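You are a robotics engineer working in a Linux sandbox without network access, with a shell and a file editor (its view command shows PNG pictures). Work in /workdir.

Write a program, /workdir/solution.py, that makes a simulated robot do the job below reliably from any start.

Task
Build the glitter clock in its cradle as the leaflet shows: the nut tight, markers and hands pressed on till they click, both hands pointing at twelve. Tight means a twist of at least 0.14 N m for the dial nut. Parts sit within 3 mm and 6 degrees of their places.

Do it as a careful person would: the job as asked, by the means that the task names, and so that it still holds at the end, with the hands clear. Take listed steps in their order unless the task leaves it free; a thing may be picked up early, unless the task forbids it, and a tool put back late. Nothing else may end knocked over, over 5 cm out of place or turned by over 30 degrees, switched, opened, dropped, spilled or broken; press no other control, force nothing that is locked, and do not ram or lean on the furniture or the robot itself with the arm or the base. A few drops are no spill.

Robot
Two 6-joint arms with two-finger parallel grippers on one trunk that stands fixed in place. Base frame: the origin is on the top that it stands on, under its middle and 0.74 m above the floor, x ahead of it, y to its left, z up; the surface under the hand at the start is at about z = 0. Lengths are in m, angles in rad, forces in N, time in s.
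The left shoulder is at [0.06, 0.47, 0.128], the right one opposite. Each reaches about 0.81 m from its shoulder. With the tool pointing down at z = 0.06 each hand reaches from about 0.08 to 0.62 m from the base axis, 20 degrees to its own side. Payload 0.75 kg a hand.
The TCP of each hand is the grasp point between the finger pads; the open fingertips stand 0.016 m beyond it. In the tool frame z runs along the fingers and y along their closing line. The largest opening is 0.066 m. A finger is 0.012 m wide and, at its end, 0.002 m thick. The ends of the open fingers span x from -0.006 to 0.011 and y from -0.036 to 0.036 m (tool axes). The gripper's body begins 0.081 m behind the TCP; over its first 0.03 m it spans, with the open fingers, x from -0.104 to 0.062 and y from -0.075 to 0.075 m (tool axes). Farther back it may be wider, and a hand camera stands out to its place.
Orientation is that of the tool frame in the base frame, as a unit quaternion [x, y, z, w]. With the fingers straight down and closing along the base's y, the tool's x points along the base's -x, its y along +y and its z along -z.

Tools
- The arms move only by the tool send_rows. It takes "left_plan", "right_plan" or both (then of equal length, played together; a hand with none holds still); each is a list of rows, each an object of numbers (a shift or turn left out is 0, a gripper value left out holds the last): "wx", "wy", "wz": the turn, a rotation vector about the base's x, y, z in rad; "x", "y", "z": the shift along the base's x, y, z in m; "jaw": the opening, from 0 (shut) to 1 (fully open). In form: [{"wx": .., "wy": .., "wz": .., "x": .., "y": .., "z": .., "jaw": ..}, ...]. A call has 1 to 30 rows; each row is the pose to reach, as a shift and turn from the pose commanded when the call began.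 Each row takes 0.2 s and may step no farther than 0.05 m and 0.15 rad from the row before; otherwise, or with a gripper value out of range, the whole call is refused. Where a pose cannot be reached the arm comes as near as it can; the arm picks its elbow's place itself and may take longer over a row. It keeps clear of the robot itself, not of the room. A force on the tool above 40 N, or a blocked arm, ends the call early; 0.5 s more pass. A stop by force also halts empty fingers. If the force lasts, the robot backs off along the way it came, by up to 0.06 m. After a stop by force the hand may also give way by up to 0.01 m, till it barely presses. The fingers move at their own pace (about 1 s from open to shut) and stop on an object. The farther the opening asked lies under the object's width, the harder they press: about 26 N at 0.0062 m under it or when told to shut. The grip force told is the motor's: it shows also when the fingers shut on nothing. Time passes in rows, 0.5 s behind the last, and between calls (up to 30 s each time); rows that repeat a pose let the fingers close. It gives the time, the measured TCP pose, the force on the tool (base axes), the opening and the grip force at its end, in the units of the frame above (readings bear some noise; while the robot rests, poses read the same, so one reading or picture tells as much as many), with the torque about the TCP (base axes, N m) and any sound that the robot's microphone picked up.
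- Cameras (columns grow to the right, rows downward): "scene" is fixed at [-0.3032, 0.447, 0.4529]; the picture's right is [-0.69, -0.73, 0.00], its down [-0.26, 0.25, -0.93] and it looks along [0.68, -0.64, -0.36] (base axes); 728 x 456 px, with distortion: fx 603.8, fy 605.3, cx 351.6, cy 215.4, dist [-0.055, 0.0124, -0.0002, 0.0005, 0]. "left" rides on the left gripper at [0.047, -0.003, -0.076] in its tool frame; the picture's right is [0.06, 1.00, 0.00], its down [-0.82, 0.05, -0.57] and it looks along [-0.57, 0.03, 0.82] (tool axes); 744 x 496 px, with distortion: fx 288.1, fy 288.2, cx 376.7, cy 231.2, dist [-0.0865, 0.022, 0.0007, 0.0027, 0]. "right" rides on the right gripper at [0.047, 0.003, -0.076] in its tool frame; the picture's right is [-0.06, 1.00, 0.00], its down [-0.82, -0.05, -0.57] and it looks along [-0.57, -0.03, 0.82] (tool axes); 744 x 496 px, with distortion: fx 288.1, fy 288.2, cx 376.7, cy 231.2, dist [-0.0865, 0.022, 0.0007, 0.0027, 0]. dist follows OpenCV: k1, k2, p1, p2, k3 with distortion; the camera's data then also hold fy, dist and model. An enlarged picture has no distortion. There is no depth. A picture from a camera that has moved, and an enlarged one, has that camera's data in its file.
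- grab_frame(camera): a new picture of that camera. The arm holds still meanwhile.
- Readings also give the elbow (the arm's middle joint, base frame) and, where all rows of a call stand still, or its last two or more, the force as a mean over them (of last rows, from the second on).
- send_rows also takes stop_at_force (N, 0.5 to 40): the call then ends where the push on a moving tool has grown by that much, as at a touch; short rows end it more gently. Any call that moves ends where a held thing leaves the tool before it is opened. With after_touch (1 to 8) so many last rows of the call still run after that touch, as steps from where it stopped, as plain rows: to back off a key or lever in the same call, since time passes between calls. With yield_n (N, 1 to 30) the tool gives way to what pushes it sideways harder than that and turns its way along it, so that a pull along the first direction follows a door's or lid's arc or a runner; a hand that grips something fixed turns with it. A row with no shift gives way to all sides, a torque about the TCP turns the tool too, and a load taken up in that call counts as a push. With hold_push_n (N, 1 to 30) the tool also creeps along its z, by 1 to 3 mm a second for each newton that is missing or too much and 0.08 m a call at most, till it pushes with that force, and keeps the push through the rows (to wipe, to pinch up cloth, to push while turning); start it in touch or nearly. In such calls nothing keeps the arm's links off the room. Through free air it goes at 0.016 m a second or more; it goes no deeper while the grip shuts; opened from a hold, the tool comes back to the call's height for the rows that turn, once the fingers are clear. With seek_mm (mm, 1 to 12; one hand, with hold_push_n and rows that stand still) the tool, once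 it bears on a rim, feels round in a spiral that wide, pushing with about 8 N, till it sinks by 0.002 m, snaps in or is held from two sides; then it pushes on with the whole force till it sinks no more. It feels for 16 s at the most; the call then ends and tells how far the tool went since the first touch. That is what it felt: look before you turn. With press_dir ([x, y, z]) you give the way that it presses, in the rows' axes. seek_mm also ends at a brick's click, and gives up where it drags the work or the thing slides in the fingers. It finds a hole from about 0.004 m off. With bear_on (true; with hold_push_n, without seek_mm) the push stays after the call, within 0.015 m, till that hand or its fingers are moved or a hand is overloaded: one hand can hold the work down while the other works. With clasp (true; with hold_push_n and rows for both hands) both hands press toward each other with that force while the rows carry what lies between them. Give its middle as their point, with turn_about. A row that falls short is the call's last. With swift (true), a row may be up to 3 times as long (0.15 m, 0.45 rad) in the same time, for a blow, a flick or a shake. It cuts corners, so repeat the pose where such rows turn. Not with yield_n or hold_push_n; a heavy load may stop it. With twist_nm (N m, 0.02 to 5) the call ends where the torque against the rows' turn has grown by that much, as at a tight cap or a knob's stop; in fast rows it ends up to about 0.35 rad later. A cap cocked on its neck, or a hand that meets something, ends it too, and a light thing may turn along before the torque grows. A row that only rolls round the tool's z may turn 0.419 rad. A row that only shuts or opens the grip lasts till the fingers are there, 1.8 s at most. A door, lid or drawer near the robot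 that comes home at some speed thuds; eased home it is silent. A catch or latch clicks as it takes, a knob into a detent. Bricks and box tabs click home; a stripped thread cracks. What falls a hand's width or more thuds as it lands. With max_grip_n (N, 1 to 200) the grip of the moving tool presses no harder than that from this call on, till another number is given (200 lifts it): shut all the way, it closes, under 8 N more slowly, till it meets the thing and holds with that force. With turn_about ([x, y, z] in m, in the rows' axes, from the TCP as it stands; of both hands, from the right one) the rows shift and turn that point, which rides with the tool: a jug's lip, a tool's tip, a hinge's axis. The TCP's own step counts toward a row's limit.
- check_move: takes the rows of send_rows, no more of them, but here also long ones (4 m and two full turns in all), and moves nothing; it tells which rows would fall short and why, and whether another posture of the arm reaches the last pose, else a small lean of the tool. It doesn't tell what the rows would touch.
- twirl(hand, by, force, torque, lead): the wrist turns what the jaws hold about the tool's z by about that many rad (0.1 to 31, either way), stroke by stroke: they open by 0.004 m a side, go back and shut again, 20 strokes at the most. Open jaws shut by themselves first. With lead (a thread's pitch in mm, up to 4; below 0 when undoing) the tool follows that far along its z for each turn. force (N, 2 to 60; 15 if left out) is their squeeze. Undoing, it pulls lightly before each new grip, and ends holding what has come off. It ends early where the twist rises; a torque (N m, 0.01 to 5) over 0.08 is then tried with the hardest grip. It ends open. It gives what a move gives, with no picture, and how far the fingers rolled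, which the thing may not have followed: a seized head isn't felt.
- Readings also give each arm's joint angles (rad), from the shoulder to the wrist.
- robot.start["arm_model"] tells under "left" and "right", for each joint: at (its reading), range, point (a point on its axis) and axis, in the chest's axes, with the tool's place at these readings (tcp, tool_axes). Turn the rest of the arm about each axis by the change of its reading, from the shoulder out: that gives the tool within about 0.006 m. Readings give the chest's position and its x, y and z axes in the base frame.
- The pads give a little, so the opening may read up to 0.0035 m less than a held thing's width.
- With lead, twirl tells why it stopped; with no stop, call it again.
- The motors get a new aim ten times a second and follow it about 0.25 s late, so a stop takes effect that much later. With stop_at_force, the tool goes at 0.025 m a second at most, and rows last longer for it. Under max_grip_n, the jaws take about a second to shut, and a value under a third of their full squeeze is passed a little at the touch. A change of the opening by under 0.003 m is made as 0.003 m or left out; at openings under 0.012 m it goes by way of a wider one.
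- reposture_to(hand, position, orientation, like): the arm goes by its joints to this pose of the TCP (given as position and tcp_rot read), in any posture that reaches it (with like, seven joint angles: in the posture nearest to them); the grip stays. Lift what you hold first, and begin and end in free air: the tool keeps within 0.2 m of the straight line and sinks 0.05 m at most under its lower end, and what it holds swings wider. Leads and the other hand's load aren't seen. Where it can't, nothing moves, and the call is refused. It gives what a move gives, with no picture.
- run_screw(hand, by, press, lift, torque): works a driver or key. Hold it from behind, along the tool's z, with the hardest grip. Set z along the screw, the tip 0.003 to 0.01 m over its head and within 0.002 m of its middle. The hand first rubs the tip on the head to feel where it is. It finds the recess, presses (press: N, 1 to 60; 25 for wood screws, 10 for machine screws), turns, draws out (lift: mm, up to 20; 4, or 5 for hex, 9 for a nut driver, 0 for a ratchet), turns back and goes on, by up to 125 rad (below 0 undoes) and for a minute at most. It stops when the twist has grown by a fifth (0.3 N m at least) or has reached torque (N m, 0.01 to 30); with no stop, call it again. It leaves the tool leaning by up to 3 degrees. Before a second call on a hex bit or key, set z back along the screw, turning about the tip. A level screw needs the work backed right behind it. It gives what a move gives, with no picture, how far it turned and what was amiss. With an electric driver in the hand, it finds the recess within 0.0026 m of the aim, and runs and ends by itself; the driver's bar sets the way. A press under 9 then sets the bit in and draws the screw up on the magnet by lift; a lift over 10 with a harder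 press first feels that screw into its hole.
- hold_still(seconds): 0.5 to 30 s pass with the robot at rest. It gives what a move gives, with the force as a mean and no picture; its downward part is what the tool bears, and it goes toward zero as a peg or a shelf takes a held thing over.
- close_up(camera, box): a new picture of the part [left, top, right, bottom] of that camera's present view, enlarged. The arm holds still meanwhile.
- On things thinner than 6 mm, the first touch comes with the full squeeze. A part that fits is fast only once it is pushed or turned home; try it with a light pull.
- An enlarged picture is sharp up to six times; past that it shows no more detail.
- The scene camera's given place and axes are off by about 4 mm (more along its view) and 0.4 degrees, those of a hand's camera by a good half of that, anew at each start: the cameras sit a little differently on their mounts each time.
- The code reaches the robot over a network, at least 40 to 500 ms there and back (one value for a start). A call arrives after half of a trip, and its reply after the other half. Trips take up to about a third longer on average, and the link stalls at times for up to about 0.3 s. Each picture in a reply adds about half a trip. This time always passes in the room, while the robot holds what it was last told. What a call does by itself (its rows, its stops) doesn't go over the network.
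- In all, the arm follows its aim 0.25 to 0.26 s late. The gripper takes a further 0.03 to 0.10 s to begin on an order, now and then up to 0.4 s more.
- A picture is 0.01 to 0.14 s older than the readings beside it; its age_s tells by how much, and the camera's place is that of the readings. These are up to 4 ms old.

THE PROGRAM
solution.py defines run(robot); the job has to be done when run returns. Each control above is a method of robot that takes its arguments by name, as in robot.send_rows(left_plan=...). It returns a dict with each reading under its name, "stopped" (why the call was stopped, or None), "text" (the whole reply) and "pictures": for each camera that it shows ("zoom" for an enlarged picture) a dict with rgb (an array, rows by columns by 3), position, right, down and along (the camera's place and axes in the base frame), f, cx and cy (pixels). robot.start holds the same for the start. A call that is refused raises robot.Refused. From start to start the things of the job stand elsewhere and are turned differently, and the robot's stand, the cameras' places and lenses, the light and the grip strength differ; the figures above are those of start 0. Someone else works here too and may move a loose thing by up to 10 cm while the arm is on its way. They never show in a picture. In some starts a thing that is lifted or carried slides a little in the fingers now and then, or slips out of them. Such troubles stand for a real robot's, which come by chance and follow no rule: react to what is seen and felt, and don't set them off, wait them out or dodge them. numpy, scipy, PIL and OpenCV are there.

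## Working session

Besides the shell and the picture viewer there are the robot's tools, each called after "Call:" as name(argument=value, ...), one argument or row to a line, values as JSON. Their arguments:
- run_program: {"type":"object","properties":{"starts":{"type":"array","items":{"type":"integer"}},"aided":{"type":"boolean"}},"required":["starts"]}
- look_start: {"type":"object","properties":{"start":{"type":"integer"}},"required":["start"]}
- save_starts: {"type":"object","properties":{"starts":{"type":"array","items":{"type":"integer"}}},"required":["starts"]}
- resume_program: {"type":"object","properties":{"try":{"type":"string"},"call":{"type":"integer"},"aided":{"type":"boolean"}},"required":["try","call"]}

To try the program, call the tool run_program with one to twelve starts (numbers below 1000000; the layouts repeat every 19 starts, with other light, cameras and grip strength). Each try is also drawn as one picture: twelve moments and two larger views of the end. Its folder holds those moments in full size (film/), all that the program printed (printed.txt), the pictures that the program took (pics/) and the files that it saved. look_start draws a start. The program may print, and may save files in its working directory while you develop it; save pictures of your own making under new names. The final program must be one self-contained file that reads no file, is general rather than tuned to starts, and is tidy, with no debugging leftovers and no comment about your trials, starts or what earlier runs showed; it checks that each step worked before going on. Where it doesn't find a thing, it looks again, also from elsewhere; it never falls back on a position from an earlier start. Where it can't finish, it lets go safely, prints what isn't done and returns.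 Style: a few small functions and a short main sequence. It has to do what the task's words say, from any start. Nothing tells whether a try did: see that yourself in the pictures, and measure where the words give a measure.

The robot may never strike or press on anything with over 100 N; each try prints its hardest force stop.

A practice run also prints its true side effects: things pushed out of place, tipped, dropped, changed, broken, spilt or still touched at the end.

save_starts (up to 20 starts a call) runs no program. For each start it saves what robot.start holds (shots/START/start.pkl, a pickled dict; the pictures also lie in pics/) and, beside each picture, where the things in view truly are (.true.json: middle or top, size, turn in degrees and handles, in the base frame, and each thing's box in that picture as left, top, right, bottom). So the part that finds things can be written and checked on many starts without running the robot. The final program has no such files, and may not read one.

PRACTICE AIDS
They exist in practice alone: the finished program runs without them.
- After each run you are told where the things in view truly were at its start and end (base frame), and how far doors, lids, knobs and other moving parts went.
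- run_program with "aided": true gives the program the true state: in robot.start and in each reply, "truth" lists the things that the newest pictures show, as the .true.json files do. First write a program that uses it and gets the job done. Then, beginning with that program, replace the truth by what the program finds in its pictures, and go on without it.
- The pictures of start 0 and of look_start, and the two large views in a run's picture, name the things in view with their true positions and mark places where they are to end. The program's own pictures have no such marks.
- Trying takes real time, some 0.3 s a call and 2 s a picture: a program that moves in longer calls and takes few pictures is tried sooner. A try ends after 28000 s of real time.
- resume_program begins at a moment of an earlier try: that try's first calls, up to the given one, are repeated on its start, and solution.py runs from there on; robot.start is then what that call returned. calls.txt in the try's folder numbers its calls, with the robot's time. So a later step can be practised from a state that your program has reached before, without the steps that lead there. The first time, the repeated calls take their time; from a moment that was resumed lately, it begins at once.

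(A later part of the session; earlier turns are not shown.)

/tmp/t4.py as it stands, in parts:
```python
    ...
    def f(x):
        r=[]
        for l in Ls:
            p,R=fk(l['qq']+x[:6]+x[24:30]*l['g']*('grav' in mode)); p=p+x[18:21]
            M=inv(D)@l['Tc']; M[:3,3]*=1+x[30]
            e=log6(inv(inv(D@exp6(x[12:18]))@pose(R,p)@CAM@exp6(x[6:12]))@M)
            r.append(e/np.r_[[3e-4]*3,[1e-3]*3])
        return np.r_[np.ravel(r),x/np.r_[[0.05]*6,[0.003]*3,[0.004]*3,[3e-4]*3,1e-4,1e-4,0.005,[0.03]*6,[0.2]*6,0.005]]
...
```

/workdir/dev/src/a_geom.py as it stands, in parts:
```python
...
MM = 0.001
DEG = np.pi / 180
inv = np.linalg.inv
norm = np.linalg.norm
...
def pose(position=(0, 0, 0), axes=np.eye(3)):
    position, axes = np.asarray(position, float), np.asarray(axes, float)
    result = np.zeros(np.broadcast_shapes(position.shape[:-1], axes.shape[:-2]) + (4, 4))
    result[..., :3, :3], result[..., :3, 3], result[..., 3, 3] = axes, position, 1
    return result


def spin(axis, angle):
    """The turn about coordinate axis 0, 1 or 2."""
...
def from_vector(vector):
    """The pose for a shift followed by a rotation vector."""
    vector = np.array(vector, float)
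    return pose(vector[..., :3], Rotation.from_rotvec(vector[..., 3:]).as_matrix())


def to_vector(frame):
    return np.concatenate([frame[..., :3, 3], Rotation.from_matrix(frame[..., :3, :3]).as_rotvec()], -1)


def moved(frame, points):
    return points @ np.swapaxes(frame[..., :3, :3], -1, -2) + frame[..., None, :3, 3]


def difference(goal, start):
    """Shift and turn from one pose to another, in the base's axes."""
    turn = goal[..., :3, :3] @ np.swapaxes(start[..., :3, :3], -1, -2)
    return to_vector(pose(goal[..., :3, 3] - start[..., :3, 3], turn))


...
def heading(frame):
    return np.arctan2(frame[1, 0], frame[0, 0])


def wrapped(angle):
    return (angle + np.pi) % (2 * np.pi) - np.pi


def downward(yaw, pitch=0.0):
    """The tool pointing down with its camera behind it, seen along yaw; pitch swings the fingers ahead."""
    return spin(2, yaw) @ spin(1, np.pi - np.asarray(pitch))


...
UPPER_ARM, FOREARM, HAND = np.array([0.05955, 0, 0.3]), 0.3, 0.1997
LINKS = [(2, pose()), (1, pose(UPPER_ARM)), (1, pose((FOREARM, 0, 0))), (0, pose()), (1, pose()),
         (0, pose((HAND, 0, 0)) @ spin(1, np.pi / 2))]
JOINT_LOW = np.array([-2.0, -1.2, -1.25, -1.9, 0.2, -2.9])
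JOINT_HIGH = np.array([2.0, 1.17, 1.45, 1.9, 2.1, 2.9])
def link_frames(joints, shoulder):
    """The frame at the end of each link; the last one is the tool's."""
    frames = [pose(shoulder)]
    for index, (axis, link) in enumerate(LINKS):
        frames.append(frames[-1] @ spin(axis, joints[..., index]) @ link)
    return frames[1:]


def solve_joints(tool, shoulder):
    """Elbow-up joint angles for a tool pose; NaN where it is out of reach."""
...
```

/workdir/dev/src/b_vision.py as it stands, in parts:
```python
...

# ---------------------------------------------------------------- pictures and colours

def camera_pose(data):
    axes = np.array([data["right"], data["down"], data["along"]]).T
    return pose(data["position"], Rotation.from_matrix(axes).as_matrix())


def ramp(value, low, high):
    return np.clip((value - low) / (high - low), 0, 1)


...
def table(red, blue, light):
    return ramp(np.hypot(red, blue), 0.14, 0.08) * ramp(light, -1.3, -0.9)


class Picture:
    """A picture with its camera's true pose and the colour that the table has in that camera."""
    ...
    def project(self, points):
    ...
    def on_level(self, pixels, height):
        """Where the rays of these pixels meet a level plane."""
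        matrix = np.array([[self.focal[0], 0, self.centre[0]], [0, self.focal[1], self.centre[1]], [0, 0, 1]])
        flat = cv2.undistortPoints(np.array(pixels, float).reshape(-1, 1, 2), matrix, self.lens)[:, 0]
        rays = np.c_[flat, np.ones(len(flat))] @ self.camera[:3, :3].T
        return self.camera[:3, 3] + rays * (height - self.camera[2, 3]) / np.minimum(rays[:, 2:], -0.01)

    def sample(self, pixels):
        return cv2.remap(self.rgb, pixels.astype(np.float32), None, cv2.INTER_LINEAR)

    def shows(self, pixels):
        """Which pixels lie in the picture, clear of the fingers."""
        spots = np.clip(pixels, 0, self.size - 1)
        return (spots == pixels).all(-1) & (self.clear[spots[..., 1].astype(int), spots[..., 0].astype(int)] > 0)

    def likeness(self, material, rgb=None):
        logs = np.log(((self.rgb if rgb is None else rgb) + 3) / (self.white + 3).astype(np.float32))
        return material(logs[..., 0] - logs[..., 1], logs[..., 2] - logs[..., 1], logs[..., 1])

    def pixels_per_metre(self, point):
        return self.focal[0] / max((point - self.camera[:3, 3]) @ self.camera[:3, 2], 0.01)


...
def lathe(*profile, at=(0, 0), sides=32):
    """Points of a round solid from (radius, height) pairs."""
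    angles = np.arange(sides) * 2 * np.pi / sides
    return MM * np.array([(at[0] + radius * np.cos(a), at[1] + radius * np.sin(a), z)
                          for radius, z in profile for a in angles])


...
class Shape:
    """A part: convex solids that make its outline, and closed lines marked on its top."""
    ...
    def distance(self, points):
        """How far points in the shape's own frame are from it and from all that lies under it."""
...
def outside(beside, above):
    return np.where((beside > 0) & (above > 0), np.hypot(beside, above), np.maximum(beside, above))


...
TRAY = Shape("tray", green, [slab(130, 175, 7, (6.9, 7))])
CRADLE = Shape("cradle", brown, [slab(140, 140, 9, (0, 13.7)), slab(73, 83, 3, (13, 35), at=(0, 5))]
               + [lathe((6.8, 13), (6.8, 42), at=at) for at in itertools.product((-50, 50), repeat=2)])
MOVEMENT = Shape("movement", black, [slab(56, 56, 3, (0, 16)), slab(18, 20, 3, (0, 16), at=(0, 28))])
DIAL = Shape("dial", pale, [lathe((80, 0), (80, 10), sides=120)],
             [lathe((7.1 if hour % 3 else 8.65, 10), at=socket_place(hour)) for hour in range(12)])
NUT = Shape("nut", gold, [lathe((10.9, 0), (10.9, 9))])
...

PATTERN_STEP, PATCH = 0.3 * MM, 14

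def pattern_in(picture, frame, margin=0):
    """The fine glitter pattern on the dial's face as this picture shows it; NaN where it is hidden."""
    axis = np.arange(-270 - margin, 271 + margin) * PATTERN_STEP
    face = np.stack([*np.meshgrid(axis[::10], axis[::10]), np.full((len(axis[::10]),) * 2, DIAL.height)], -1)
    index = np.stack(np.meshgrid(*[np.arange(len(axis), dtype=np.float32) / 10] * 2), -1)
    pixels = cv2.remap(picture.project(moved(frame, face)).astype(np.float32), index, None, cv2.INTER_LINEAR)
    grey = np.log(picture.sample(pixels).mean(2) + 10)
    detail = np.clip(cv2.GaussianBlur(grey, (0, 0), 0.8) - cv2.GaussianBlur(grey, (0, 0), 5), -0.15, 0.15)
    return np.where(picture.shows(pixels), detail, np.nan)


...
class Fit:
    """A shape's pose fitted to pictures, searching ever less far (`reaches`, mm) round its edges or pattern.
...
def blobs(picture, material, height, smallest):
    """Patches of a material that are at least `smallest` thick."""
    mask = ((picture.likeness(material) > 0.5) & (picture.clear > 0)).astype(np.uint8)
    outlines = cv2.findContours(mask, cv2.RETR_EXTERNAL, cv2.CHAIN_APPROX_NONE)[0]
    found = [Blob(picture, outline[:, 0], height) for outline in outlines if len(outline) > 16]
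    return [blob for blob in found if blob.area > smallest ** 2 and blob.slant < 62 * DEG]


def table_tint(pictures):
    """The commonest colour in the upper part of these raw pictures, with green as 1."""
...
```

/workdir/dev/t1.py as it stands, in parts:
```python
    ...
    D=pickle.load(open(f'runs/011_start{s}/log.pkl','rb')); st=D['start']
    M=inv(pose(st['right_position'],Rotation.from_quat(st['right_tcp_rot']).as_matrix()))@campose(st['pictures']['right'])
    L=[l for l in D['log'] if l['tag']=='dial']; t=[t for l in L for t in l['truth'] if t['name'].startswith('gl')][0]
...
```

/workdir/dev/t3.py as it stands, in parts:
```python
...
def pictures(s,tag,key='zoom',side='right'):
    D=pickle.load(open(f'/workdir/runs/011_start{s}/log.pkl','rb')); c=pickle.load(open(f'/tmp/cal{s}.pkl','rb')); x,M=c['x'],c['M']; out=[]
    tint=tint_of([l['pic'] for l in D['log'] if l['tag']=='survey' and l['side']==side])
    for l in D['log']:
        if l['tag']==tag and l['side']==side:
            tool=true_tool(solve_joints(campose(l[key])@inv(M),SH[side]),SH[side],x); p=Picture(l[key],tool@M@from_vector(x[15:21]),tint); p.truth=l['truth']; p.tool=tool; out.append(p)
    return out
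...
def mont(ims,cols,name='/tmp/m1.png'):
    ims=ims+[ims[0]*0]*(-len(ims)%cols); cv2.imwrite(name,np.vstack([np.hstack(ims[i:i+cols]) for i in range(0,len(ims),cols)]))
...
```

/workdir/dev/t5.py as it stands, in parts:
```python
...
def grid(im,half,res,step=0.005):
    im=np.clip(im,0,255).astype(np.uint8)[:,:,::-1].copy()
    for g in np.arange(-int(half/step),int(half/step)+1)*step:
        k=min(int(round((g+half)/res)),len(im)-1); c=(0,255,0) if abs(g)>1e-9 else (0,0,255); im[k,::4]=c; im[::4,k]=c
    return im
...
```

View /tmp/m1.png

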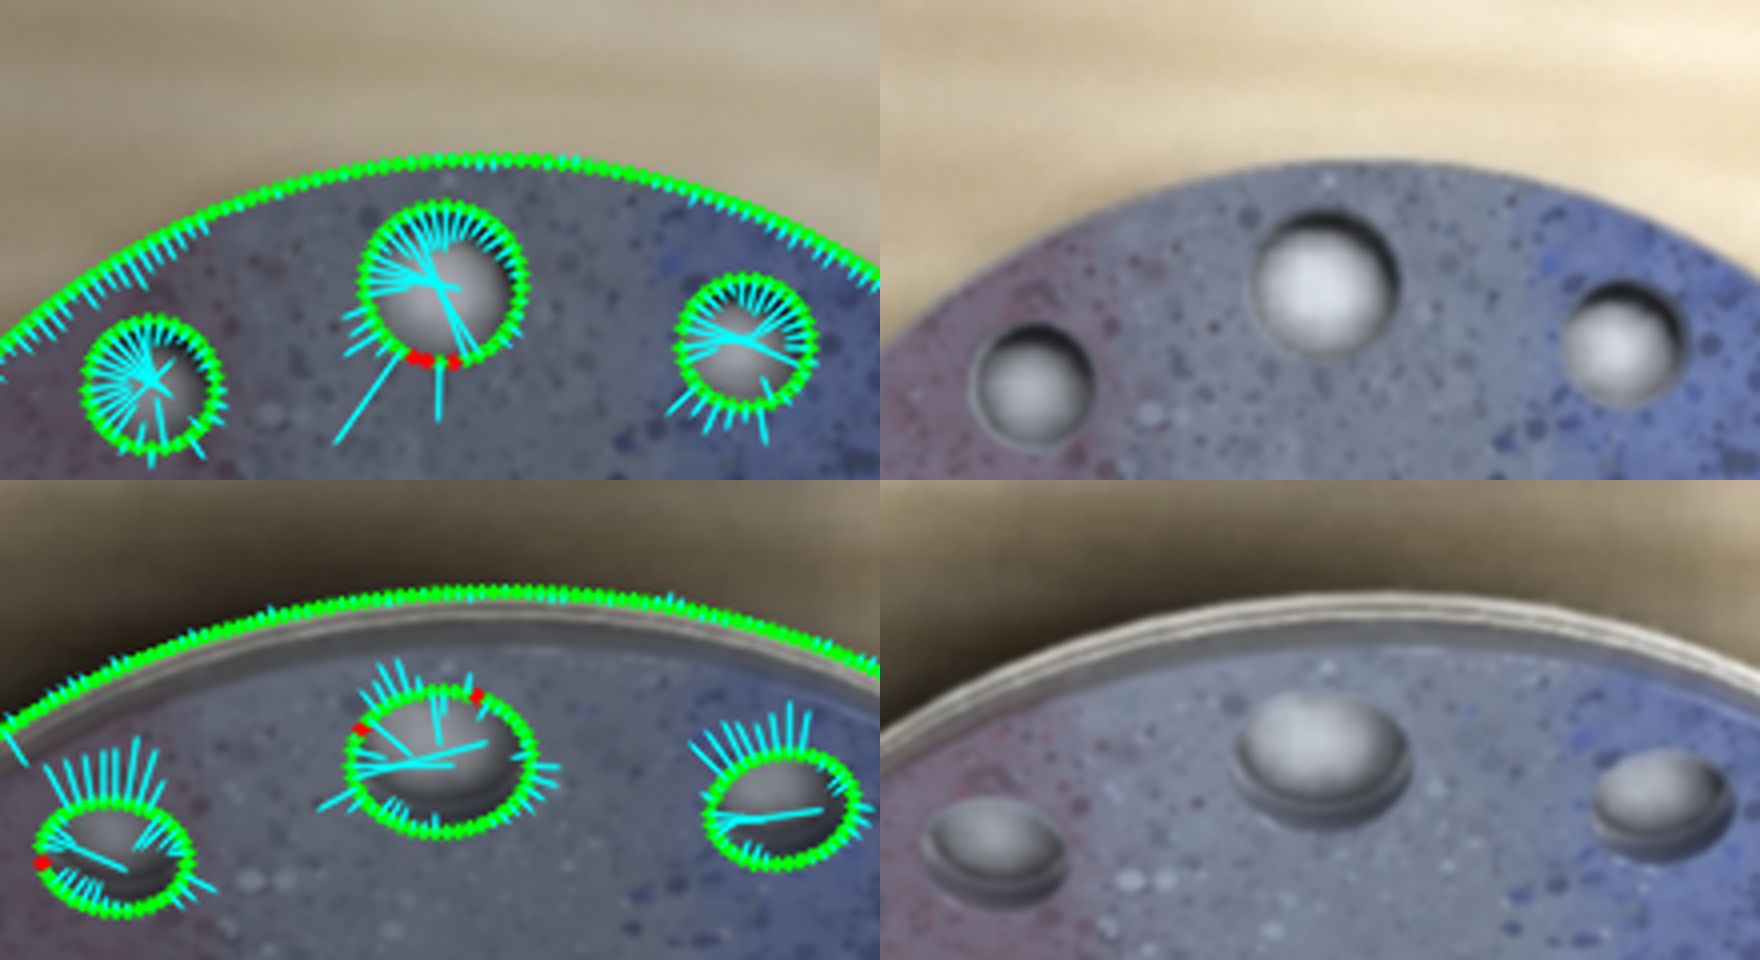

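```bash
cd /workdir/dev/src; python - <<'EOF'
s=open('b_vision.py').read()
s=s.replace("lathe((80, 0), (80, 10), sides=120)","lathe((80, 1.5), (79.8, 9.6), sides=120)").replace("7.1 if hour % 3 else 8.65","7.13 if hour % 3 else 8.7")
s=s.replace("DIAL.height","FACE").replace("PATTERN_STEP, PATCH = 0.3 * MM, 14","FACE = 10 * MM\nPATTERN_STEP, PATCH = 0.3 * MM, 14")
open('b_vision.py','w').write(s)
EOF
cat > c_arm.py <<'EOF'
from b_vision import *  # DEV


# ---------------------------------------------------------------- the arm

class Trouble(Exception):
    """A step did not work out as it should."""


FULL_OPENING, FINGERTIP = 0.066, 0.016
ROW_KEYS = ("x", "y", "z", "wx", "wy", "wz")
HOME = np.array([0, 0.05, -0.1, 0, 1.62, 0])
# What the readings miss: the shoulder's place and lean, joint zeros, sag under gravity, the camera's mount.
ERROR_SPREAD = np.repeat([0.008, 0.005, 0.04, 0.015, 0.004, 0.005], [3, 2, 6, 4, 3, 3])
# Cuts through a finger, in mm: z, least and greatest x, its inner and outer side beyond half the opening.
FINGER = [(16, -6, 6, 0, 2.5), (8, -7, 8, 0, 4.5), (0, -8, 10, 0, 7), (-10, -9, 12, 0, 10), (-22, -10, 14, 0, 14),
          (-36, -12, 16, 0, 20), (-52, -14, 18, 0, 28), (-68, -16, 20, 0, 36)]
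BODY = MM * np.array([(x, y, -81) for x in (-20, 20) for y in range(-75, 76, 25)]
                     + [(x, y, -100) for x in (-104, -80, -55) for y in (-25, 0, 25)]
                     + [(x, y, -61) for x in (32, 62) for y in (-18, 18)]
                     + [(x, y, z) for x in (-45, 45) for y in (-45, 45) for z in (-130, -200)])


def finger_points(opening, side, margin=0.0):
    return np.array([(x * MM + np.sign(x) * margin, side * (opening / 2 + y * MM + (margin if y else -margin)),
                      z * MM + margin)
                     for z, low, high, inner, outer in FINGER for x in (low, 0, high) for y in (inner, outer)])


class Arm:
    """One arm. Poses given to it and by it are true ones; it turns them into readings with its error model."""

    def __init__(self, robot, side, scene):
        self.robot, self.side, self.scene = robot, side, scene
        self.shoulder = np.array([0.06, 0.47 if side == "left" else -0.47, 0.128])
        self.errors, self.tint, self.load, self.sounds = np.zeros(21), np.ones(3), np.zeros((0, 3)), ""
        self.note(robot.start)
        self.mount = inv(self.reading) @ camera_pose(robot.start["pictures"][side])

    def note(self, reply):
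        """Take over the readings of a reply; tells why the call was stopped, if it was."""
        side = self.side
        self.reading = pose(reply[side + "_position"], Rotation.from_quat(reply[side + "_tcp_rot"]).as_matrix())
        self.joints, self.width = solve_joints(self.reading, self.shoulder), reply[side + "_width"]
        self.force, self.reply = np.array(reply[side + "_ft_force"]), reply
        return reply.get("stopped")

    def true_tool(self, joints, errors=None):
        errors = self.errors if errors is None else errors
        frames, angles = link_frames(joints, self.shoulder), joints + errors[5:11]
        for index in range(1, 5):
            lever = frames[-1][..., :3, 3] - frames[index - 1][..., :3, 3]
            angles[..., index] += errors[10 + index] * np.cross(frames[index][..., :3, LINKS[index][0]], lever)[..., 2]
        return pose(self.shoulder) @ from_vector([*errors[:5], 0]) @ link_frames(angles, np.zeros(3))[-1]

    def true_camera(self, joints, errors=None):
        errors = self.errors if errors is None else errors
        return self.true_tool(joints, errors) @ self.mount @ from_vector(errors[15:])

    @property
    def tool(self):
        return self.true_tool(self.joints)

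    def joints_for(self, tool):
        wanted = solve_joints(tool, self.shoulder)
        joints = wanted - self.errors[5:11]
        for _ in range(3):
            joints = joints + wrapped(wanted - solve_joints(self.true_tool(joints), self.shoulder))
        return joints

    def bearing(self, point):
        return np.arctan2(point[1] - self.shoulder[1], point[0] - self.shoulder[0])

    def gap(self, joints, opening, ignore=()):
        """How clear of everything the gripper, its load and the arm are in these postures."""
        points = np.vstack([finger_points(opening, -1), finger_points(opening, 1), BODY, self.load])
        frames = link_frames(joints, self.shoulder)
        elbow = (frames[1] @ pose((-UPPER_ARM[0], 0, 0)))[..., None, :3, 3]
        return np.minimum(self.scene.gap(moved(self.true_tool(joints), points), ignore),
                          self.scene.room_gap(elbow) - 0.035)

    def choose(self, tools, opening, costs=0.0, ignore=(), least=0.001, ample=0.02):
        """The index of the best of these tool poses that can be taken, or None."""
        joints = self.joints_for(tools)
        valid = np.flatnonzero(((joints > JOINT_LOW) & (joints < JOINT_HIGH)).all(-1))
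        if not len(valid):
            return None
        gaps = self.gap(joints[valid], opening, ignore)
        strain = (np.maximum(np.abs(joints[valid] - HOME) - (9, 0.8, 0.8, 0.6, 0.7, 1.6), 0) ** 2).sum(1)
        total = (costs + np.zeros(len(tools)))[valid] + strain + 4 * ramp(gaps, ample, least) ** 2
        total[gaps < least] = np.inf
        return valid[total.argmin()] if np.isfinite(total.min()) else None

    def play(self, joints, rest, opening=None, **options):
        """Send the arm through these postures, a row each, from where it is."""
        path = link_frames(np.vstack([self.joints, joints] + [joints[-1]] * rest), self.shoulder)[-1]
        for first in range(0, len(path) - 1, 20):
            rows = [dict(zip(ROW_KEYS, step)) for step in difference(path[first + 1:first + 21], path[first]).tolist()]
            if opening is not None:
                rows[0]["jaw"] = float(np.clip(opening / FULL_OPENING, 0, 1))
            stopped = self.note(self.robot.send_rows(**{self.side + "_plan": rows}, **options))
            if stopped:
                return stopped

    def in_steps(self, start, goal, step):
        for count in itertools.count(1):
            joints = np.linspace(start, goal, count + 1)
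            tools = link_frames(joints, self.shoulder)[-1]
            moves = difference(tools[1:], tools[:-1])
            if norm(moves[:, :3], axis=1).max() < step and norm(moves[:, 3:], axis=1).max() < min(0.14, 4 * step):
                return joints[1:]

    def travel(self, tool, opening=None, step=0.04, ignore=(), margin=0.015):
        """Go to a pose through free air, rising toward the home posture on the way if that is needed."""
        goal, wide = self.joints_for(tool), max(self.width, opening or 0)
        ends = np.array([self.joints, goal])
        if not np.isfinite(goal).all():
            raise Trouble("a pose is out of reach")
        end_gaps = self.gap(ends, wide, ignore)
        for blend in (0, 0.1, 0.2, 0.35, 0.6, 1):
            corners = [ends[0], *(ends + blend * (HOME - ends) * (0, 1, 1, 1, 1, 0)), goal]
            joints = np.vstack([self.in_steps(a, b, step) for a, b in zip(corners, corners[1:]) if norm(a - b) > 0]
                               or [goal])
            probes = np.vstack([np.linspace(a, b, 12) for a, b in zip(corners, corners[1:])])
            away = norm(self.true_tool(probes)[:, None, :3, 3] - self.true_tool(ends)[:, :3, 3], axis=2)
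            if (self.gap(probes, wide, ignore) > np.minimum((end_gaps - MM + away / 6).min(1), margin)).all():
                break
        stopped = self.play(joints, 4, opening)
        if stopped:
            raise Trouble(f"the {self.side} arm was stopped on its way: {stopped}")

    def glide(self, tool, step=0.01, rest=4, opening=None, **options):
        """Go straight to a near pose; tells why the arm was stopped, if it was."""
        start = self.tool
        move = to_vector(inv(start) @ tool)
        count = int(max(norm(move[:3]) / step, norm(move[3:]) / min(0.13, 10 * step))) + 1
        joints = self.joints_for(start @ from_vector(np.linspace(0, 1, count + 1)[1:, None] * move))
        if not np.isfinite(joints).all():
            raise Trouble("a pose is out of reach")
        return self.play(joints, rest, opening, **options)

    def settle(self, tool, tolerance=0.4 * MM, tries=8):
        """Creep up to a pose until the soft joints have really got there."""
        for _ in range(tries):
            miss = difference(tool, self.tool)
            log("   settle", np.round(miss * 1e3, 1))  # DEV
            if norm(miss[:2]) < tolerance and abs(miss[2]) < 3 * tolerance and norm(miss[3:]) < 1.5 * DEG:
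                return
            if self.glide(tool, rest=12):
                raise Trouble("the hand met something")

    def grip(self, opening, **options):
        self.play(self.joints[None], 7, opening, **options)

    def develop(self, data):
        """The picture for a camera's data, with the camera where it truly was."""
        joints = solve_joints(camera_pose(data) @ inv(self.mount), self.shoulder)
        fingers = [moved(self.true_tool(joints), finger_points(data["opening"], side, MM)) for side in (-1, 1)]
        picture = Picture(data, self.true_camera(joints), self.tint, fingers)
        picture.data, picture.joints = data, joints
        return picture

    def picture(self, target=None, radius=None):
        """A wide picture, or an enlarged one of what lies within a radius round the target."""
        if target is None:
            data = self.robot.grab_frame(camera=self.side)["pictures"][self.side]
        else:
            lens = Picture(self.robot.start["pictures"][self.side], self.true_camera(self.joints))
            middle, half = np.clip(lens.project(target), 40, lens.size - 40), radius * lens.pixels_per_metre(target)
            corners = np.clip(middle + np.outer((-1, 1), (1.2, 1)) * max(half, 41), 0, lens.size - 1)
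            data = self.robot.close_up(camera=self.side, box=corners.astype(int).ravel().tolist())["pictures"]["zoom"]
        return self.develop({**data, "opening": self.width})

    def view(self, target, distance, yaws, slants, drops, costs=0.0, least=0.02):
        """The best tool pose that shows the target from this distance, or None.

        The line of sight has a yaw and a slant from the vertical; `drop` puts it below the picture's middle.
        """
        yaws, slants, drops, costs = (grid.ravel() for grid in np.broadcast_arrays(yaws, slants, drops, costs))
        sight = 35 * DEG + drops
        behind = np.c_[np.sin(sight), 0 * sight, -np.cos(sight)] * distance - self.mount[:3, 3]
        tools = pose(target) @ downward(self.bearing(target) + yaws, slants - sight) @ pose(behind)
        best = self.choose(tools, FULL_OPENING, costs, least=least, ample=least + 0.02)
        return None if best is None else tools[best]
EOF
cat > d_scene.py <<'EOF'
from c_arm import *  # DEV


# ---------------------------------------------------------------- what stands on the table

class Thing:
    def __init__(self, shape, frame):
        self.shape, self.pose = shape, frame

    @property
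    def place(self):
        return self.pose[:3, 3]


TRUNK = Shape("trunk", black, [lathe((55, 0), (55, 110)), lathe((35, 0), (35, 700))])
ARM_BASE = Shape("arm base", black, [lathe((105, 0), (105, 25)), lathe((70, 0), (70, 150))])
STAND = Shape("stand", brown, [lathe((60, 0), (60, 45))])
MAP_STEP, MAP_CORNER, MAP_SIZE = 0.005, np.array([-0.3, -0.9]), (240, 340)
GROUND = np.stack([*np.meshgrid(*[MAP_CORNER[i] + MAP_STEP * np.arange(MAP_SIZE[i]) for i in (0, 1)], indexing="ij"),
                   np.zeros(MAP_SIZE)], -1)


def distance_map(blocked):
    return cv2.distanceTransform((~blocked).astype(np.uint8), cv2.DIST_L2, 5) * MAP_STEP


def look_up(ground_map, points):
    cells = np.clip(np.round((points[..., :2] - MAP_CORNER) / MAP_STEP), 0, np.array(MAP_SIZE) - 1).astype(int)
    return ground_map[cells[..., 0], cells[..., 1]]


def without_specks(mask, size):
    return cv2.morphologyEx(mask.astype(np.uint8), cv2.MORPH_OPEN, np.ones((size, size))) > 0


class Scene:
    """The known things, and maps of the distance to the walls and leaflet, to cloth, and to all but bare table."""

    def __init__(self):
        self.fixed = [Thing(TRUNK, pose())] + [Thing(ARM_BASE, pose((0.06, y, 0))) for y in (-0.47, 0.47)]
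        self.things = []
        self.room = self.cloth = self.free = np.ones(MAP_SIZE)

    def room_gap(self, points):
        leaning = points - points[..., 2:] * (0.3, 0, 0)
        return look_up(self.room, leaning).min(-1)

    def gap(self, points, ignore=()):
        """The least distance from each set of points to anything."""
        gaps = np.minimum(points[..., 2], outside(look_up(self.cloth, points) - MAP_STEP, points[..., 2] - 0.045))
        gaps = np.minimum(gaps.min(-1), self.room_gap(points) - MAP_STEP)
        low, high = points.reshape(-1, 3).min(0), points.reshape(-1, 3).max(0)
        for thing in self.fixed + self.things:
            extent = (thing.shape.radius + 0.05,) * 2 + (thing.shape.height + 0.05,)
            if thing not in ignore and (thing.place > low - extent).all() and (thing.place < high + extent).all():
                gaps = np.minimum(gaps, thing.shape.distance(moved(inv(thing.pose), points)).min(-1))
        return gaps

    def chart(self, pictures, dial):
        """Make the maps from wide pictures."""
        bare, tall, cloth = np.zeros((3, *MAP_SIZE), bool)
        for picture in pictures:
            pixels = picture.project(GROUND)
            shown = picture.shows(pixels) & ((GROUND - picture.camera[:3, 3]) @ picture.camera[:3, 2] > 0.1)
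            colours = picture.sample(pixels)
            bare |= shown & (picture.likeness(table, colours) > 0.5)
            cloth |= shown & (picture.likeness(navy, colours) > 0.5)
            over_dial = picture.on_level(pixels, dial.place[2] + FACE).reshape(GROUND.shape) - dial.place
            tall |= shown & (picture.likeness(pale, colours) > 0.5) & (norm(over_dial[..., :2], axis=-1) > 0.105)
        beyond = (GROUND[..., 0] > 0.3) & (GROUND[..., 1] < 0.1) | (GROUND[..., 0] > 0.6) | (GROUND[..., 1] < -0.55)
        tall = without_specks(cv2.morphologyEx(np.uint8(tall & ~bare & beyond), cv2.MORPH_CLOSE, np.ones((5, 5))), 15)
        tall |= tall[int((0.25 - MAP_CORNER[0]) / MAP_STEP)]
        self.room = distance_map(tall) - distance_map(~tall)
        self.cloth = distance_map(without_specks(cloth & ~bare & (GROUND[..., 1] > 0) & (GROUND[..., 0] > 0.1), 5))
        self.free = distance_map(~bare)


# ---------------------------------------------------------------- recognising the large things

def best_fit(pictures, shape, guesses, slack, reaches, count=160):
    return max((Fit(pictures, shape, guess, slack, reaches, count) for guess in guesses), key=lambda fit: fit.match)


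def twelve_direction(picture, middle):
    """The dial's yaw from its colours: it is blue at nine and red at three."""
    points = middle + MM * np.array([(x, y, 0) for x in range(-55, 56, 5) for y in range(-55, 56, 5)
                                     if np.hypot(x, y) < 55])
    pixels = picture.project(points)
    redness = picture.likeness(lambda red, blue, light: red - blue / 2, picture.sample(pixels[None]))[0]
    shown = picture.shows(pixels)
    slope = np.linalg.lstsq(np.c_[points[:, :2], np.ones(len(points))][shown], redness[shown], rcond=None)[0]
    return np.arctan2(slope[1], slope[0])


def spot(picture, shape, level, slack):
    """Fits for all that looks like this large thing in a wide picture, standing at this level."""
    sides = np.ptp(np.vstack(shape.solids), axis=0)[:2]
    top = level + shape.solids[0][:, 2].max()
    for blob in blobs(picture, shape.material, top, 0.6 * sides.min()):
        if blob.width < 0.75 * sides.min() or blob.length > 1.25 * sides.max() + 0.025:
            continue
        if shape is DIAL:
            yaws = [twelve_direction(picture, np.array([*blob.middle, top]))]
        else:
            yaws = blob.direction + np.arange(1, 5, 2 if shape is TRAY else 1) * np.pi / 2
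        yield best_fit([picture], shape, [pose((*blob.middle, level)) @ spin(2, yaw) for yaw in yaws], slack,
                       (12, 6, 3), 240)
EOF
cd ..; cat > t10.py <<'EOF'
from t5 import *
import d_scene,c_arm; from d_scene import *
class FakeRobot: pass
def arm_for(s,cal=True,side='right'):
    D=pickle.load(open(f'/workdir/runs/011_start{s}/log.pkl','rb')); r=FakeRobot(); r.start=D['start']; a=Arm(r,side,Scene())
    a.tint=table_tint([l['pic'] for l in D['log'] if l['tag']=='survey' and l['side']==side])
    if cal: a.errors=pickle.load(open(f'/tmp/cal{s}.pkl','rb'))['x'][:21]
    a.pics=lambda tag,key='pic':[a.develop({**l[key],'opening':l['w']}) for l in D['log'] if l['tag']==tag and l['side']==side]
    a.truth={t['name']:t for l in D['log'][:16] for t in l['truth']}
    return a
if __name__=='__main__':
  ims=[]
  for s in(0,3,9,13,16):
    a=arm_for(s,False); S=a.pics('survey'); t0=time.time()
    for shape,level,n in((DIAL,.045,'glitter clock dial'),(CRADLE,0,'clock cradle'),(MOVEMENT,0,'clock movement'),(TRAY,0,None)):
        fs=[(i,f) for i,p in enumerate(S) for f in spot(p,shape,level,[15,15,10,4,4,15])]
        t=a.truth.get(n,dict(centre=[0,0],yaw=0))
        print(s,shape.name,' '.join(f'{i}:({f.pose[0,3]*1e3-t["centre"][0]*1e3:.0f},{f.pose[1,3]*1e3-t["centre"][1]*1e3:.0f},{wrapped(heading(f.pose)-t["yaw"]*DEG)/DEG:.0f}) m{f.match:.2f} s{f.support:.0f}' for i,f in fs))
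        if shape is DIAL: dial=Thing(DIAL,max((f for _,f in fs),key=lambda f:f.support).pose)
    t1=time.time(); a.scene.chart(S,dial); print(t1-t0,time.time()-t1); sc=a.scene
    ims.append(cv2.resize(np.stack([255*(sc.room<=0),np.clip(sc.free*4000,0,255),255*(sc.cloth==0)],-1).astype(np.uint8).transpose(1,0,2)[::-1],None,fx=1.5,fy=1.5))
  mont(ims,5)
  a=arm_for(0); p=a.pics('survey')[2]; im=np.clip(p.rgb*1.5,0,255).astype(np.uint8)[:,:,::-1].copy(); im[p.clear==0,2]=150
  cv2.imwrite('/tmp/m1.png',np.vstack([cv2.imread('/tmp/m1.png'),np.hstack([im,np.zeros((496,1800-744,3),np.uint8)])]))
EOF
export OMP_NUM_THREADS=1 OPENBLAS_NUM_THREADS=1; python t10.py
```

```text
0 dial 0:(1,-9,-2) m0.56 s133 2:(-1,-16,-2) m0.75 s179 3:(-39,657,-111) m0.10 s23 3:(175,257,-95) m0.13 s17 5:(4,0,-2) m0.73 s138
0 cradle 1:(6,-15,88) m0.92 s100 3:(1,-16,-2) m0.94 s66 4:(-3,-8,-93) m1.00 s78
0 movement 1:(478,180,83) m0.24 s40 1:(479,-31,-106) m0.29 s52 1:(2,-1,-3) m0.88 s163 2:(4,-5,-3) m0.84 s158 4:(467,181,75) m0.19 s26 4:(468,-44,69) m0.23 s42 4:(298,-0,166) m0.01 s2
0 tray 0:(327,-30,86) m0.38 s45 2:(327,-1,-2) m0.97 s233 3:(318,0,-3) m1.07 s197 4:(318,8,177) m1.01 s184
0.5672898292541504 0.14295482635498047
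3 dial 0:(6,-7,-2) m0.64 s153 1:(5,-1,-2) m0.57 s119 2:(4,4,-1) m0.71 s148 3:(296,250,-83) m0.08 s12
3 cradle 0:(12,-10,178) m0.97 s69 1:(12,-4,179) m0.85 s84 2:(11,4,179) m0.88 s56 3:(1,5,-2) m1.00 s58
3 movement 1:(499,254,72) m0.34 s57 1:(506,34,-110) m0.24 s43 2:(6,7,-2) m0.82 s150 3:(481,39,-77) m0.15 s17 4:(493,243,53) m0.54 s88 4:(492,23,-22) m0.27 s48
3 tray 0:(275,-55,-0) m0.70 s94 2:(272,-27,-2) m0.95 s229 3:(264,-25,178) m1.01 s227 4:(267,-25,178) m0.99 s187
0.5471110343933105 0.13833117485046387
9 dial 0:(-7,7,-2) m0.65 s156 1:(-22,-6,1) m0.19 s38 2:(-15,-12,-1) m0.74 s177 3:(183,284,149) m0.10 s13 5:(13,9,-2) m0.14 s26
9 cradle 1:(-10,-3,-2) m0.92 s98 3:(-11,-15,-1) m1.00 s79 4:(-14,-5,-1) m0.92 s82
9 movement 0:(-5,17,-1) m0.73 s134 1:(324,288,-163) m0.22 s38 1:(325,81,15) m0.33 s52 1:(-223,385,158) m0.07 s9 1:(-14,5,-1) m0.75 s140 2:(-12,-4,-1) m0.90 s162 3:(155,151,157) m0.02 s3 4:(329,66,-97) m0.28 s50 4:(150,169,157) m0.07 s12
9 tray 2:(307,1,-2) m0.95 s228 3:(302,-1,-1) m0.99 s205 4:(300,9,178) m1.00 s170
0.5619544982910156 0.13470125198364258
13 dial 0:(-9,-3,-1) m0.83 s156 1:(-7,-12,-0) m0.56 s107 2:(1,-17,-1) m0.57 s124
13 cradle 0:(-5,-2,88) m0.88 s98 1:(-2,-15,179) m0.76 s67 2:(5,-17,-1) m0.96 s90 3:(1,-16,178) m0.99 s61
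13 movement 1:(365,141,-28) m0.27 s47 1:(370,-70,143) m0.31 s55 1:(-1,-13,-2) m0.79 s142 2:(383,143,120) m0.25 s31 2:(6,-16,-1) m0.77 s144 3:(166,18,145) m0.05 s6 4:(373,132,-139) m0.37 s65 4:(364,-82,-136) m0.26 s47 5:(378,-20,-86) m0.37 s65
13 tray 2:(182,-32,178) m0.96 s139 3:(178,-33,178) m0.98 s204 4:(172,-27,-2) m1.00 s161
0.5838000774383545 0.1453709602355957
16 dial 0:(6,15,0) m0.67 s160 1:(-5,20,-2) m0.35 s74 2:(-12,33,4) m0.12 s25
16 cradle 0:(4,22,0) m0.72 s55 1:(-7,19,90) m0.75 s72 3:(-16,14,180) m0.80 s42
16 movement 0:(16,16,-178) m0.54 s64 1:(327,202,89) m0.40 s68 1:(317,-19,95) m0.36 s54 1:(-160,306,63) m0.08 s10 1:(-7,18,1) m0.53 s100 2:(-20,15,1) m0.81 s150 3:(150,58,-139) m0.06 s7 4:(319,181,79) m0.39 s52 4:(309,-31,-19) m0.24 s42 4:(164,68,-49) m0.01 s1
16 tray 2:(244,27,180) m0.94 s221 3:(242,25,-180) m0.99 s238 4:(246,28,1) m0.91 s152
0.6117360591888428 0.14028692245483398
```

View /tmp/m1.png

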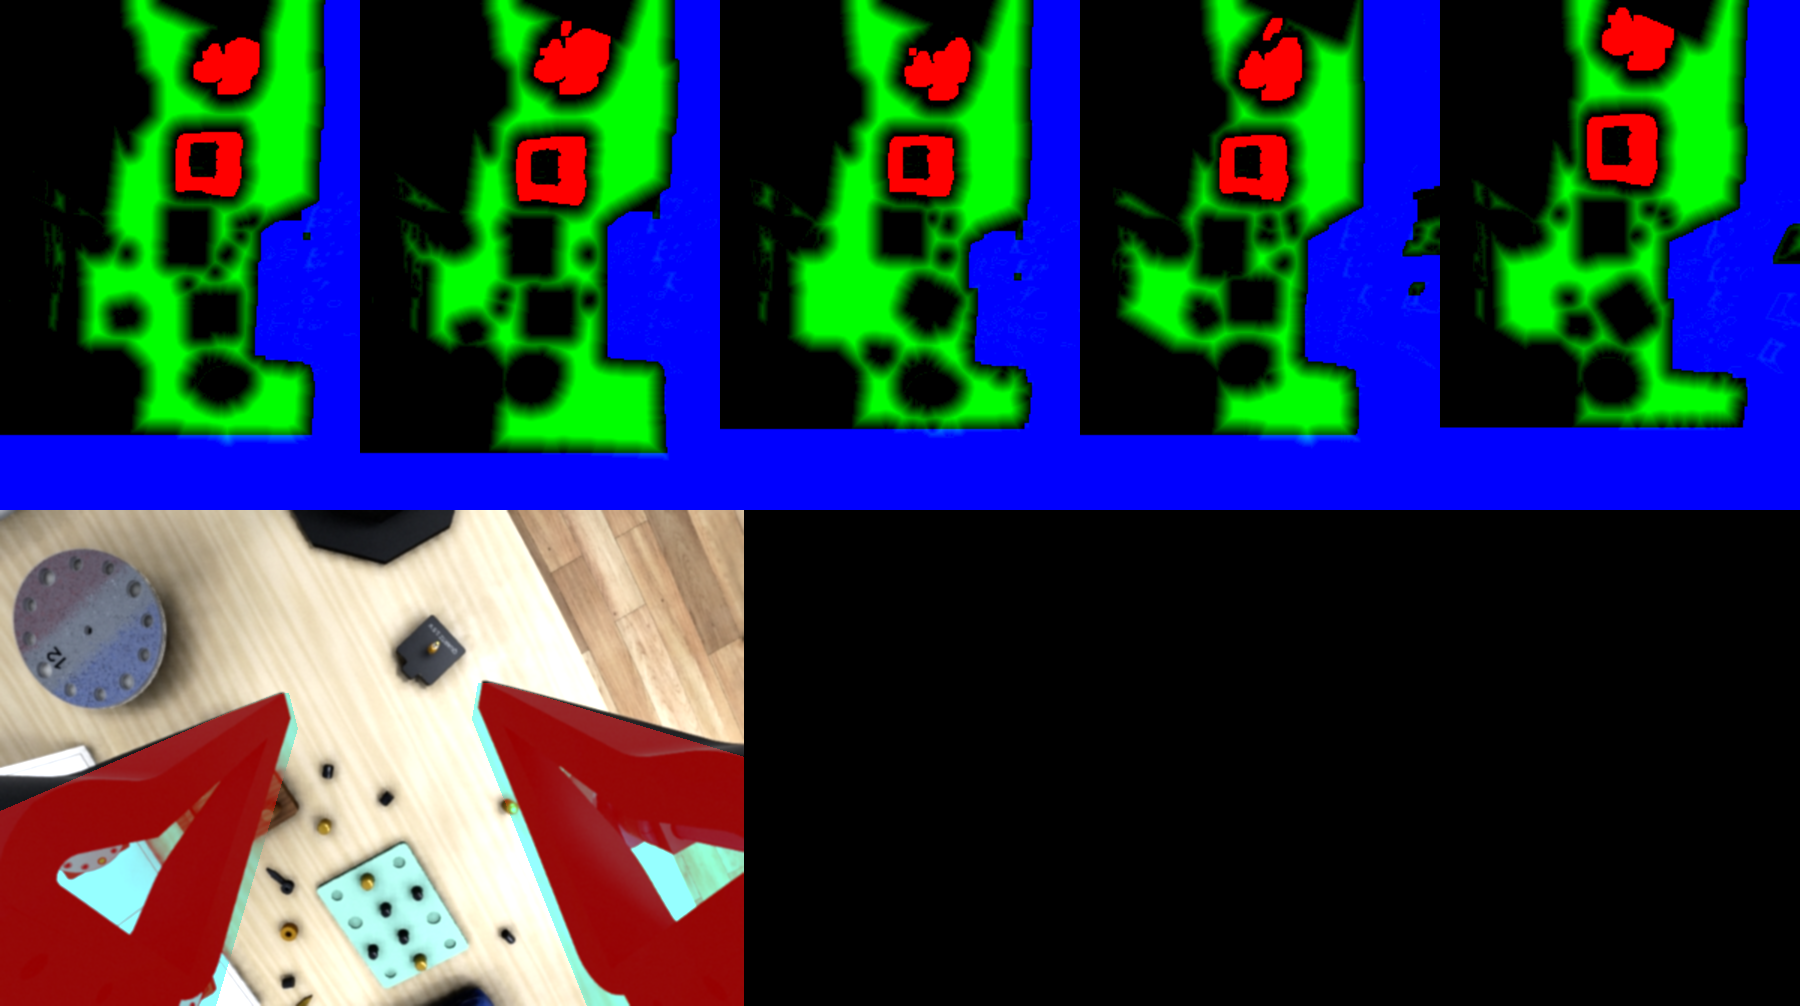

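```bash
cd /workdir/dev; cat > t11.py <<'EOF'
from t10 import *
a=arm_for(0,False); d0=a.robot.start['pictures']['right']
G=np.array([(x,y,0) for x in np.arange(0,.57,.02) for y in np.arange(-.62,.21,.02) if np.hypot(x-.06,y+.47)>.11 and np.hypot(x,y)>.06 and (x<.5 or y>-.2 or y<-.4)])
C=[]
for w in range(-20,95,10):
  for r in(.25,.3,.35,.4,.45,.5,.55):
    for z in(.22,.28):
      for p in(-30,-15,0,15):
        T=pose(a.shoulder+[r*np.cos(w*DEG),r*np.sin(w*DEG),z-.128])@downward(w*DEG,p*DEG); q=solve_joints(T,a.shoulder)
        if not((q>JOINT_LOW).all() and (q<JOINT_HIGH-.15).all()) or q[1]<-.2: continue
        B=moved(T,np.vstack([BODY,finger_points(.066,1),finger_points(.066,-1)]))
        if (B[:,0]-.3*B[:,2]).max()>.38 and B[:,1].min()<.1 or B[:,1].min()<-.6 or np.hypot(B[:,0],B[:,1]).min()<.1: continue
        P=Picture(d0,T@a.mount,fingers=[moved(T,finger_points(.066,s,.004)) for s in(-1,1)]); uv=P.project(G)
        sl=np.arctan2(norm(G[:,:2]-P.camera[:2,3],axis=1),P.camera[2,3]); ok=P.shows(uv)&P.shows(uv+15)&P.shows(uv-15)&((G-P.camera[:3,3])@P.camera[:3,2]>.1)
        C.append(((w,r,z,p),ok*ramp(sl,50*DEG,25*DEG)))
print(len(C)); sel=[]; 
def val(idx): 
    S=np.sort(np.array([C[i][1] for i in idx]+[G[:,0]*0]),0); return (np.sqrt(S[-1])+.3*S[-2]).mean()
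for k in range(7): sel.append(max(range(len(C)),key=lambda i:val(sel+[i])))
for it in range(2):
    for k in range(7): sel[k]=max(range(len(C)),key=lambda i:val(sel[:k]+sel[k+1:]+[i]))
print(sorted(C[i][0] for i in sel),val(sel)); best=np.max([C[i][1] for i in sel],0); print((best<.2).sum(),len(G),G[best<.2][:,:2].round(2).tolist())
EOF
export OMP_NUM_THREADS=1 OPENBLAS_NUM_THREADS=1; time python t11.py
```

```text
114
[(-10, 0.25, 0.22, -15), (-10, 0.3, 0.28, 0), (40, 0.4, 0.28, 0), (50, 0.25, 0.22, -15), (60, 0.45, 0.28, 0), (70, 0.5, 0.28, 15), (80, 0.25, 0.22, -15)] 0.9847147626352296
86 1078 [[0.0, -0.62], [0.0, -0.6], [0.0, -0.58], [0.0, -0.36], [0.0, -0.34], [0.02, -0.62], [0.02, -0.6], [0.02, -0.58], [0.02, -0.36], [0.02, -0.34], [0.02, -0.06], [0.04, -0.62], [0.04, -0.6], [0.04, -0.58], [0.04, -0.36], [0.04, -0.34], [0.06, -0.62], [0.06, -0.6], [0.06, -0.36], [0.08, -0.62], [0.08, -0.6], [0.08, -0.58], [0.08, -0.36], [0.1, -0.62], [0.1, -0.6], [0.1, -0.58], [0.1, -0.36], [0.12, -0.62], [0.12, -0.6], [0.12, -0.58], [0.12, -0.36], [0.14, -0.62], [0.14, -0.6], [0.14, -0.58], [0.14, -0.56], [0.14, -0.38], [0.16, -0.56], [0.16, -0.54], [0.16, -0.52], [0.16, -0.42], [0.16, -0.4], [0.16, 0.2], [0.18, -0.5], [0.18, -0.48], [0.18, -0.46], [0.18, -0.44], [0.18, -0.42], [0.18, 0.2], [0.2, -0.2], [0.2, -0.18], [0.2, -0.16], [0.2, 0.18], [0.2, 0.2], [0.22, -0.16], [0.22, -0.14], [0.44, 0.2], [0.46, 0.18], [0.46, 0.2], [0.48, 0.16], [0.48, 0.18], [0.48, 0.2], [0.5, 0.16], [0.5, 0.18], [0.5, 0.2], [0.52, 0.08], [0.52, 0.14], [0.52, 0.16], [0.52, 0.18], [0.52, 0.2], [0.54, 0.06], [0.54, 0.08], [0.54, 0.1], [0.54, 0.12], [0.54, 0.14], [0.54, 0.16], [0.54, 0.18], [0.54, 0.2], [0.56, 0.04], [0.56, 0.06], [0.56, 0.08], [0.56, 0.1], [0.56, 0.12], [0.56, 0.14], [0.56, 0.16], [0.56,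 0.18], [0.56, 0.2]]
real	0m1.136s
user	0m0.987s
sys	0m0.143s
```

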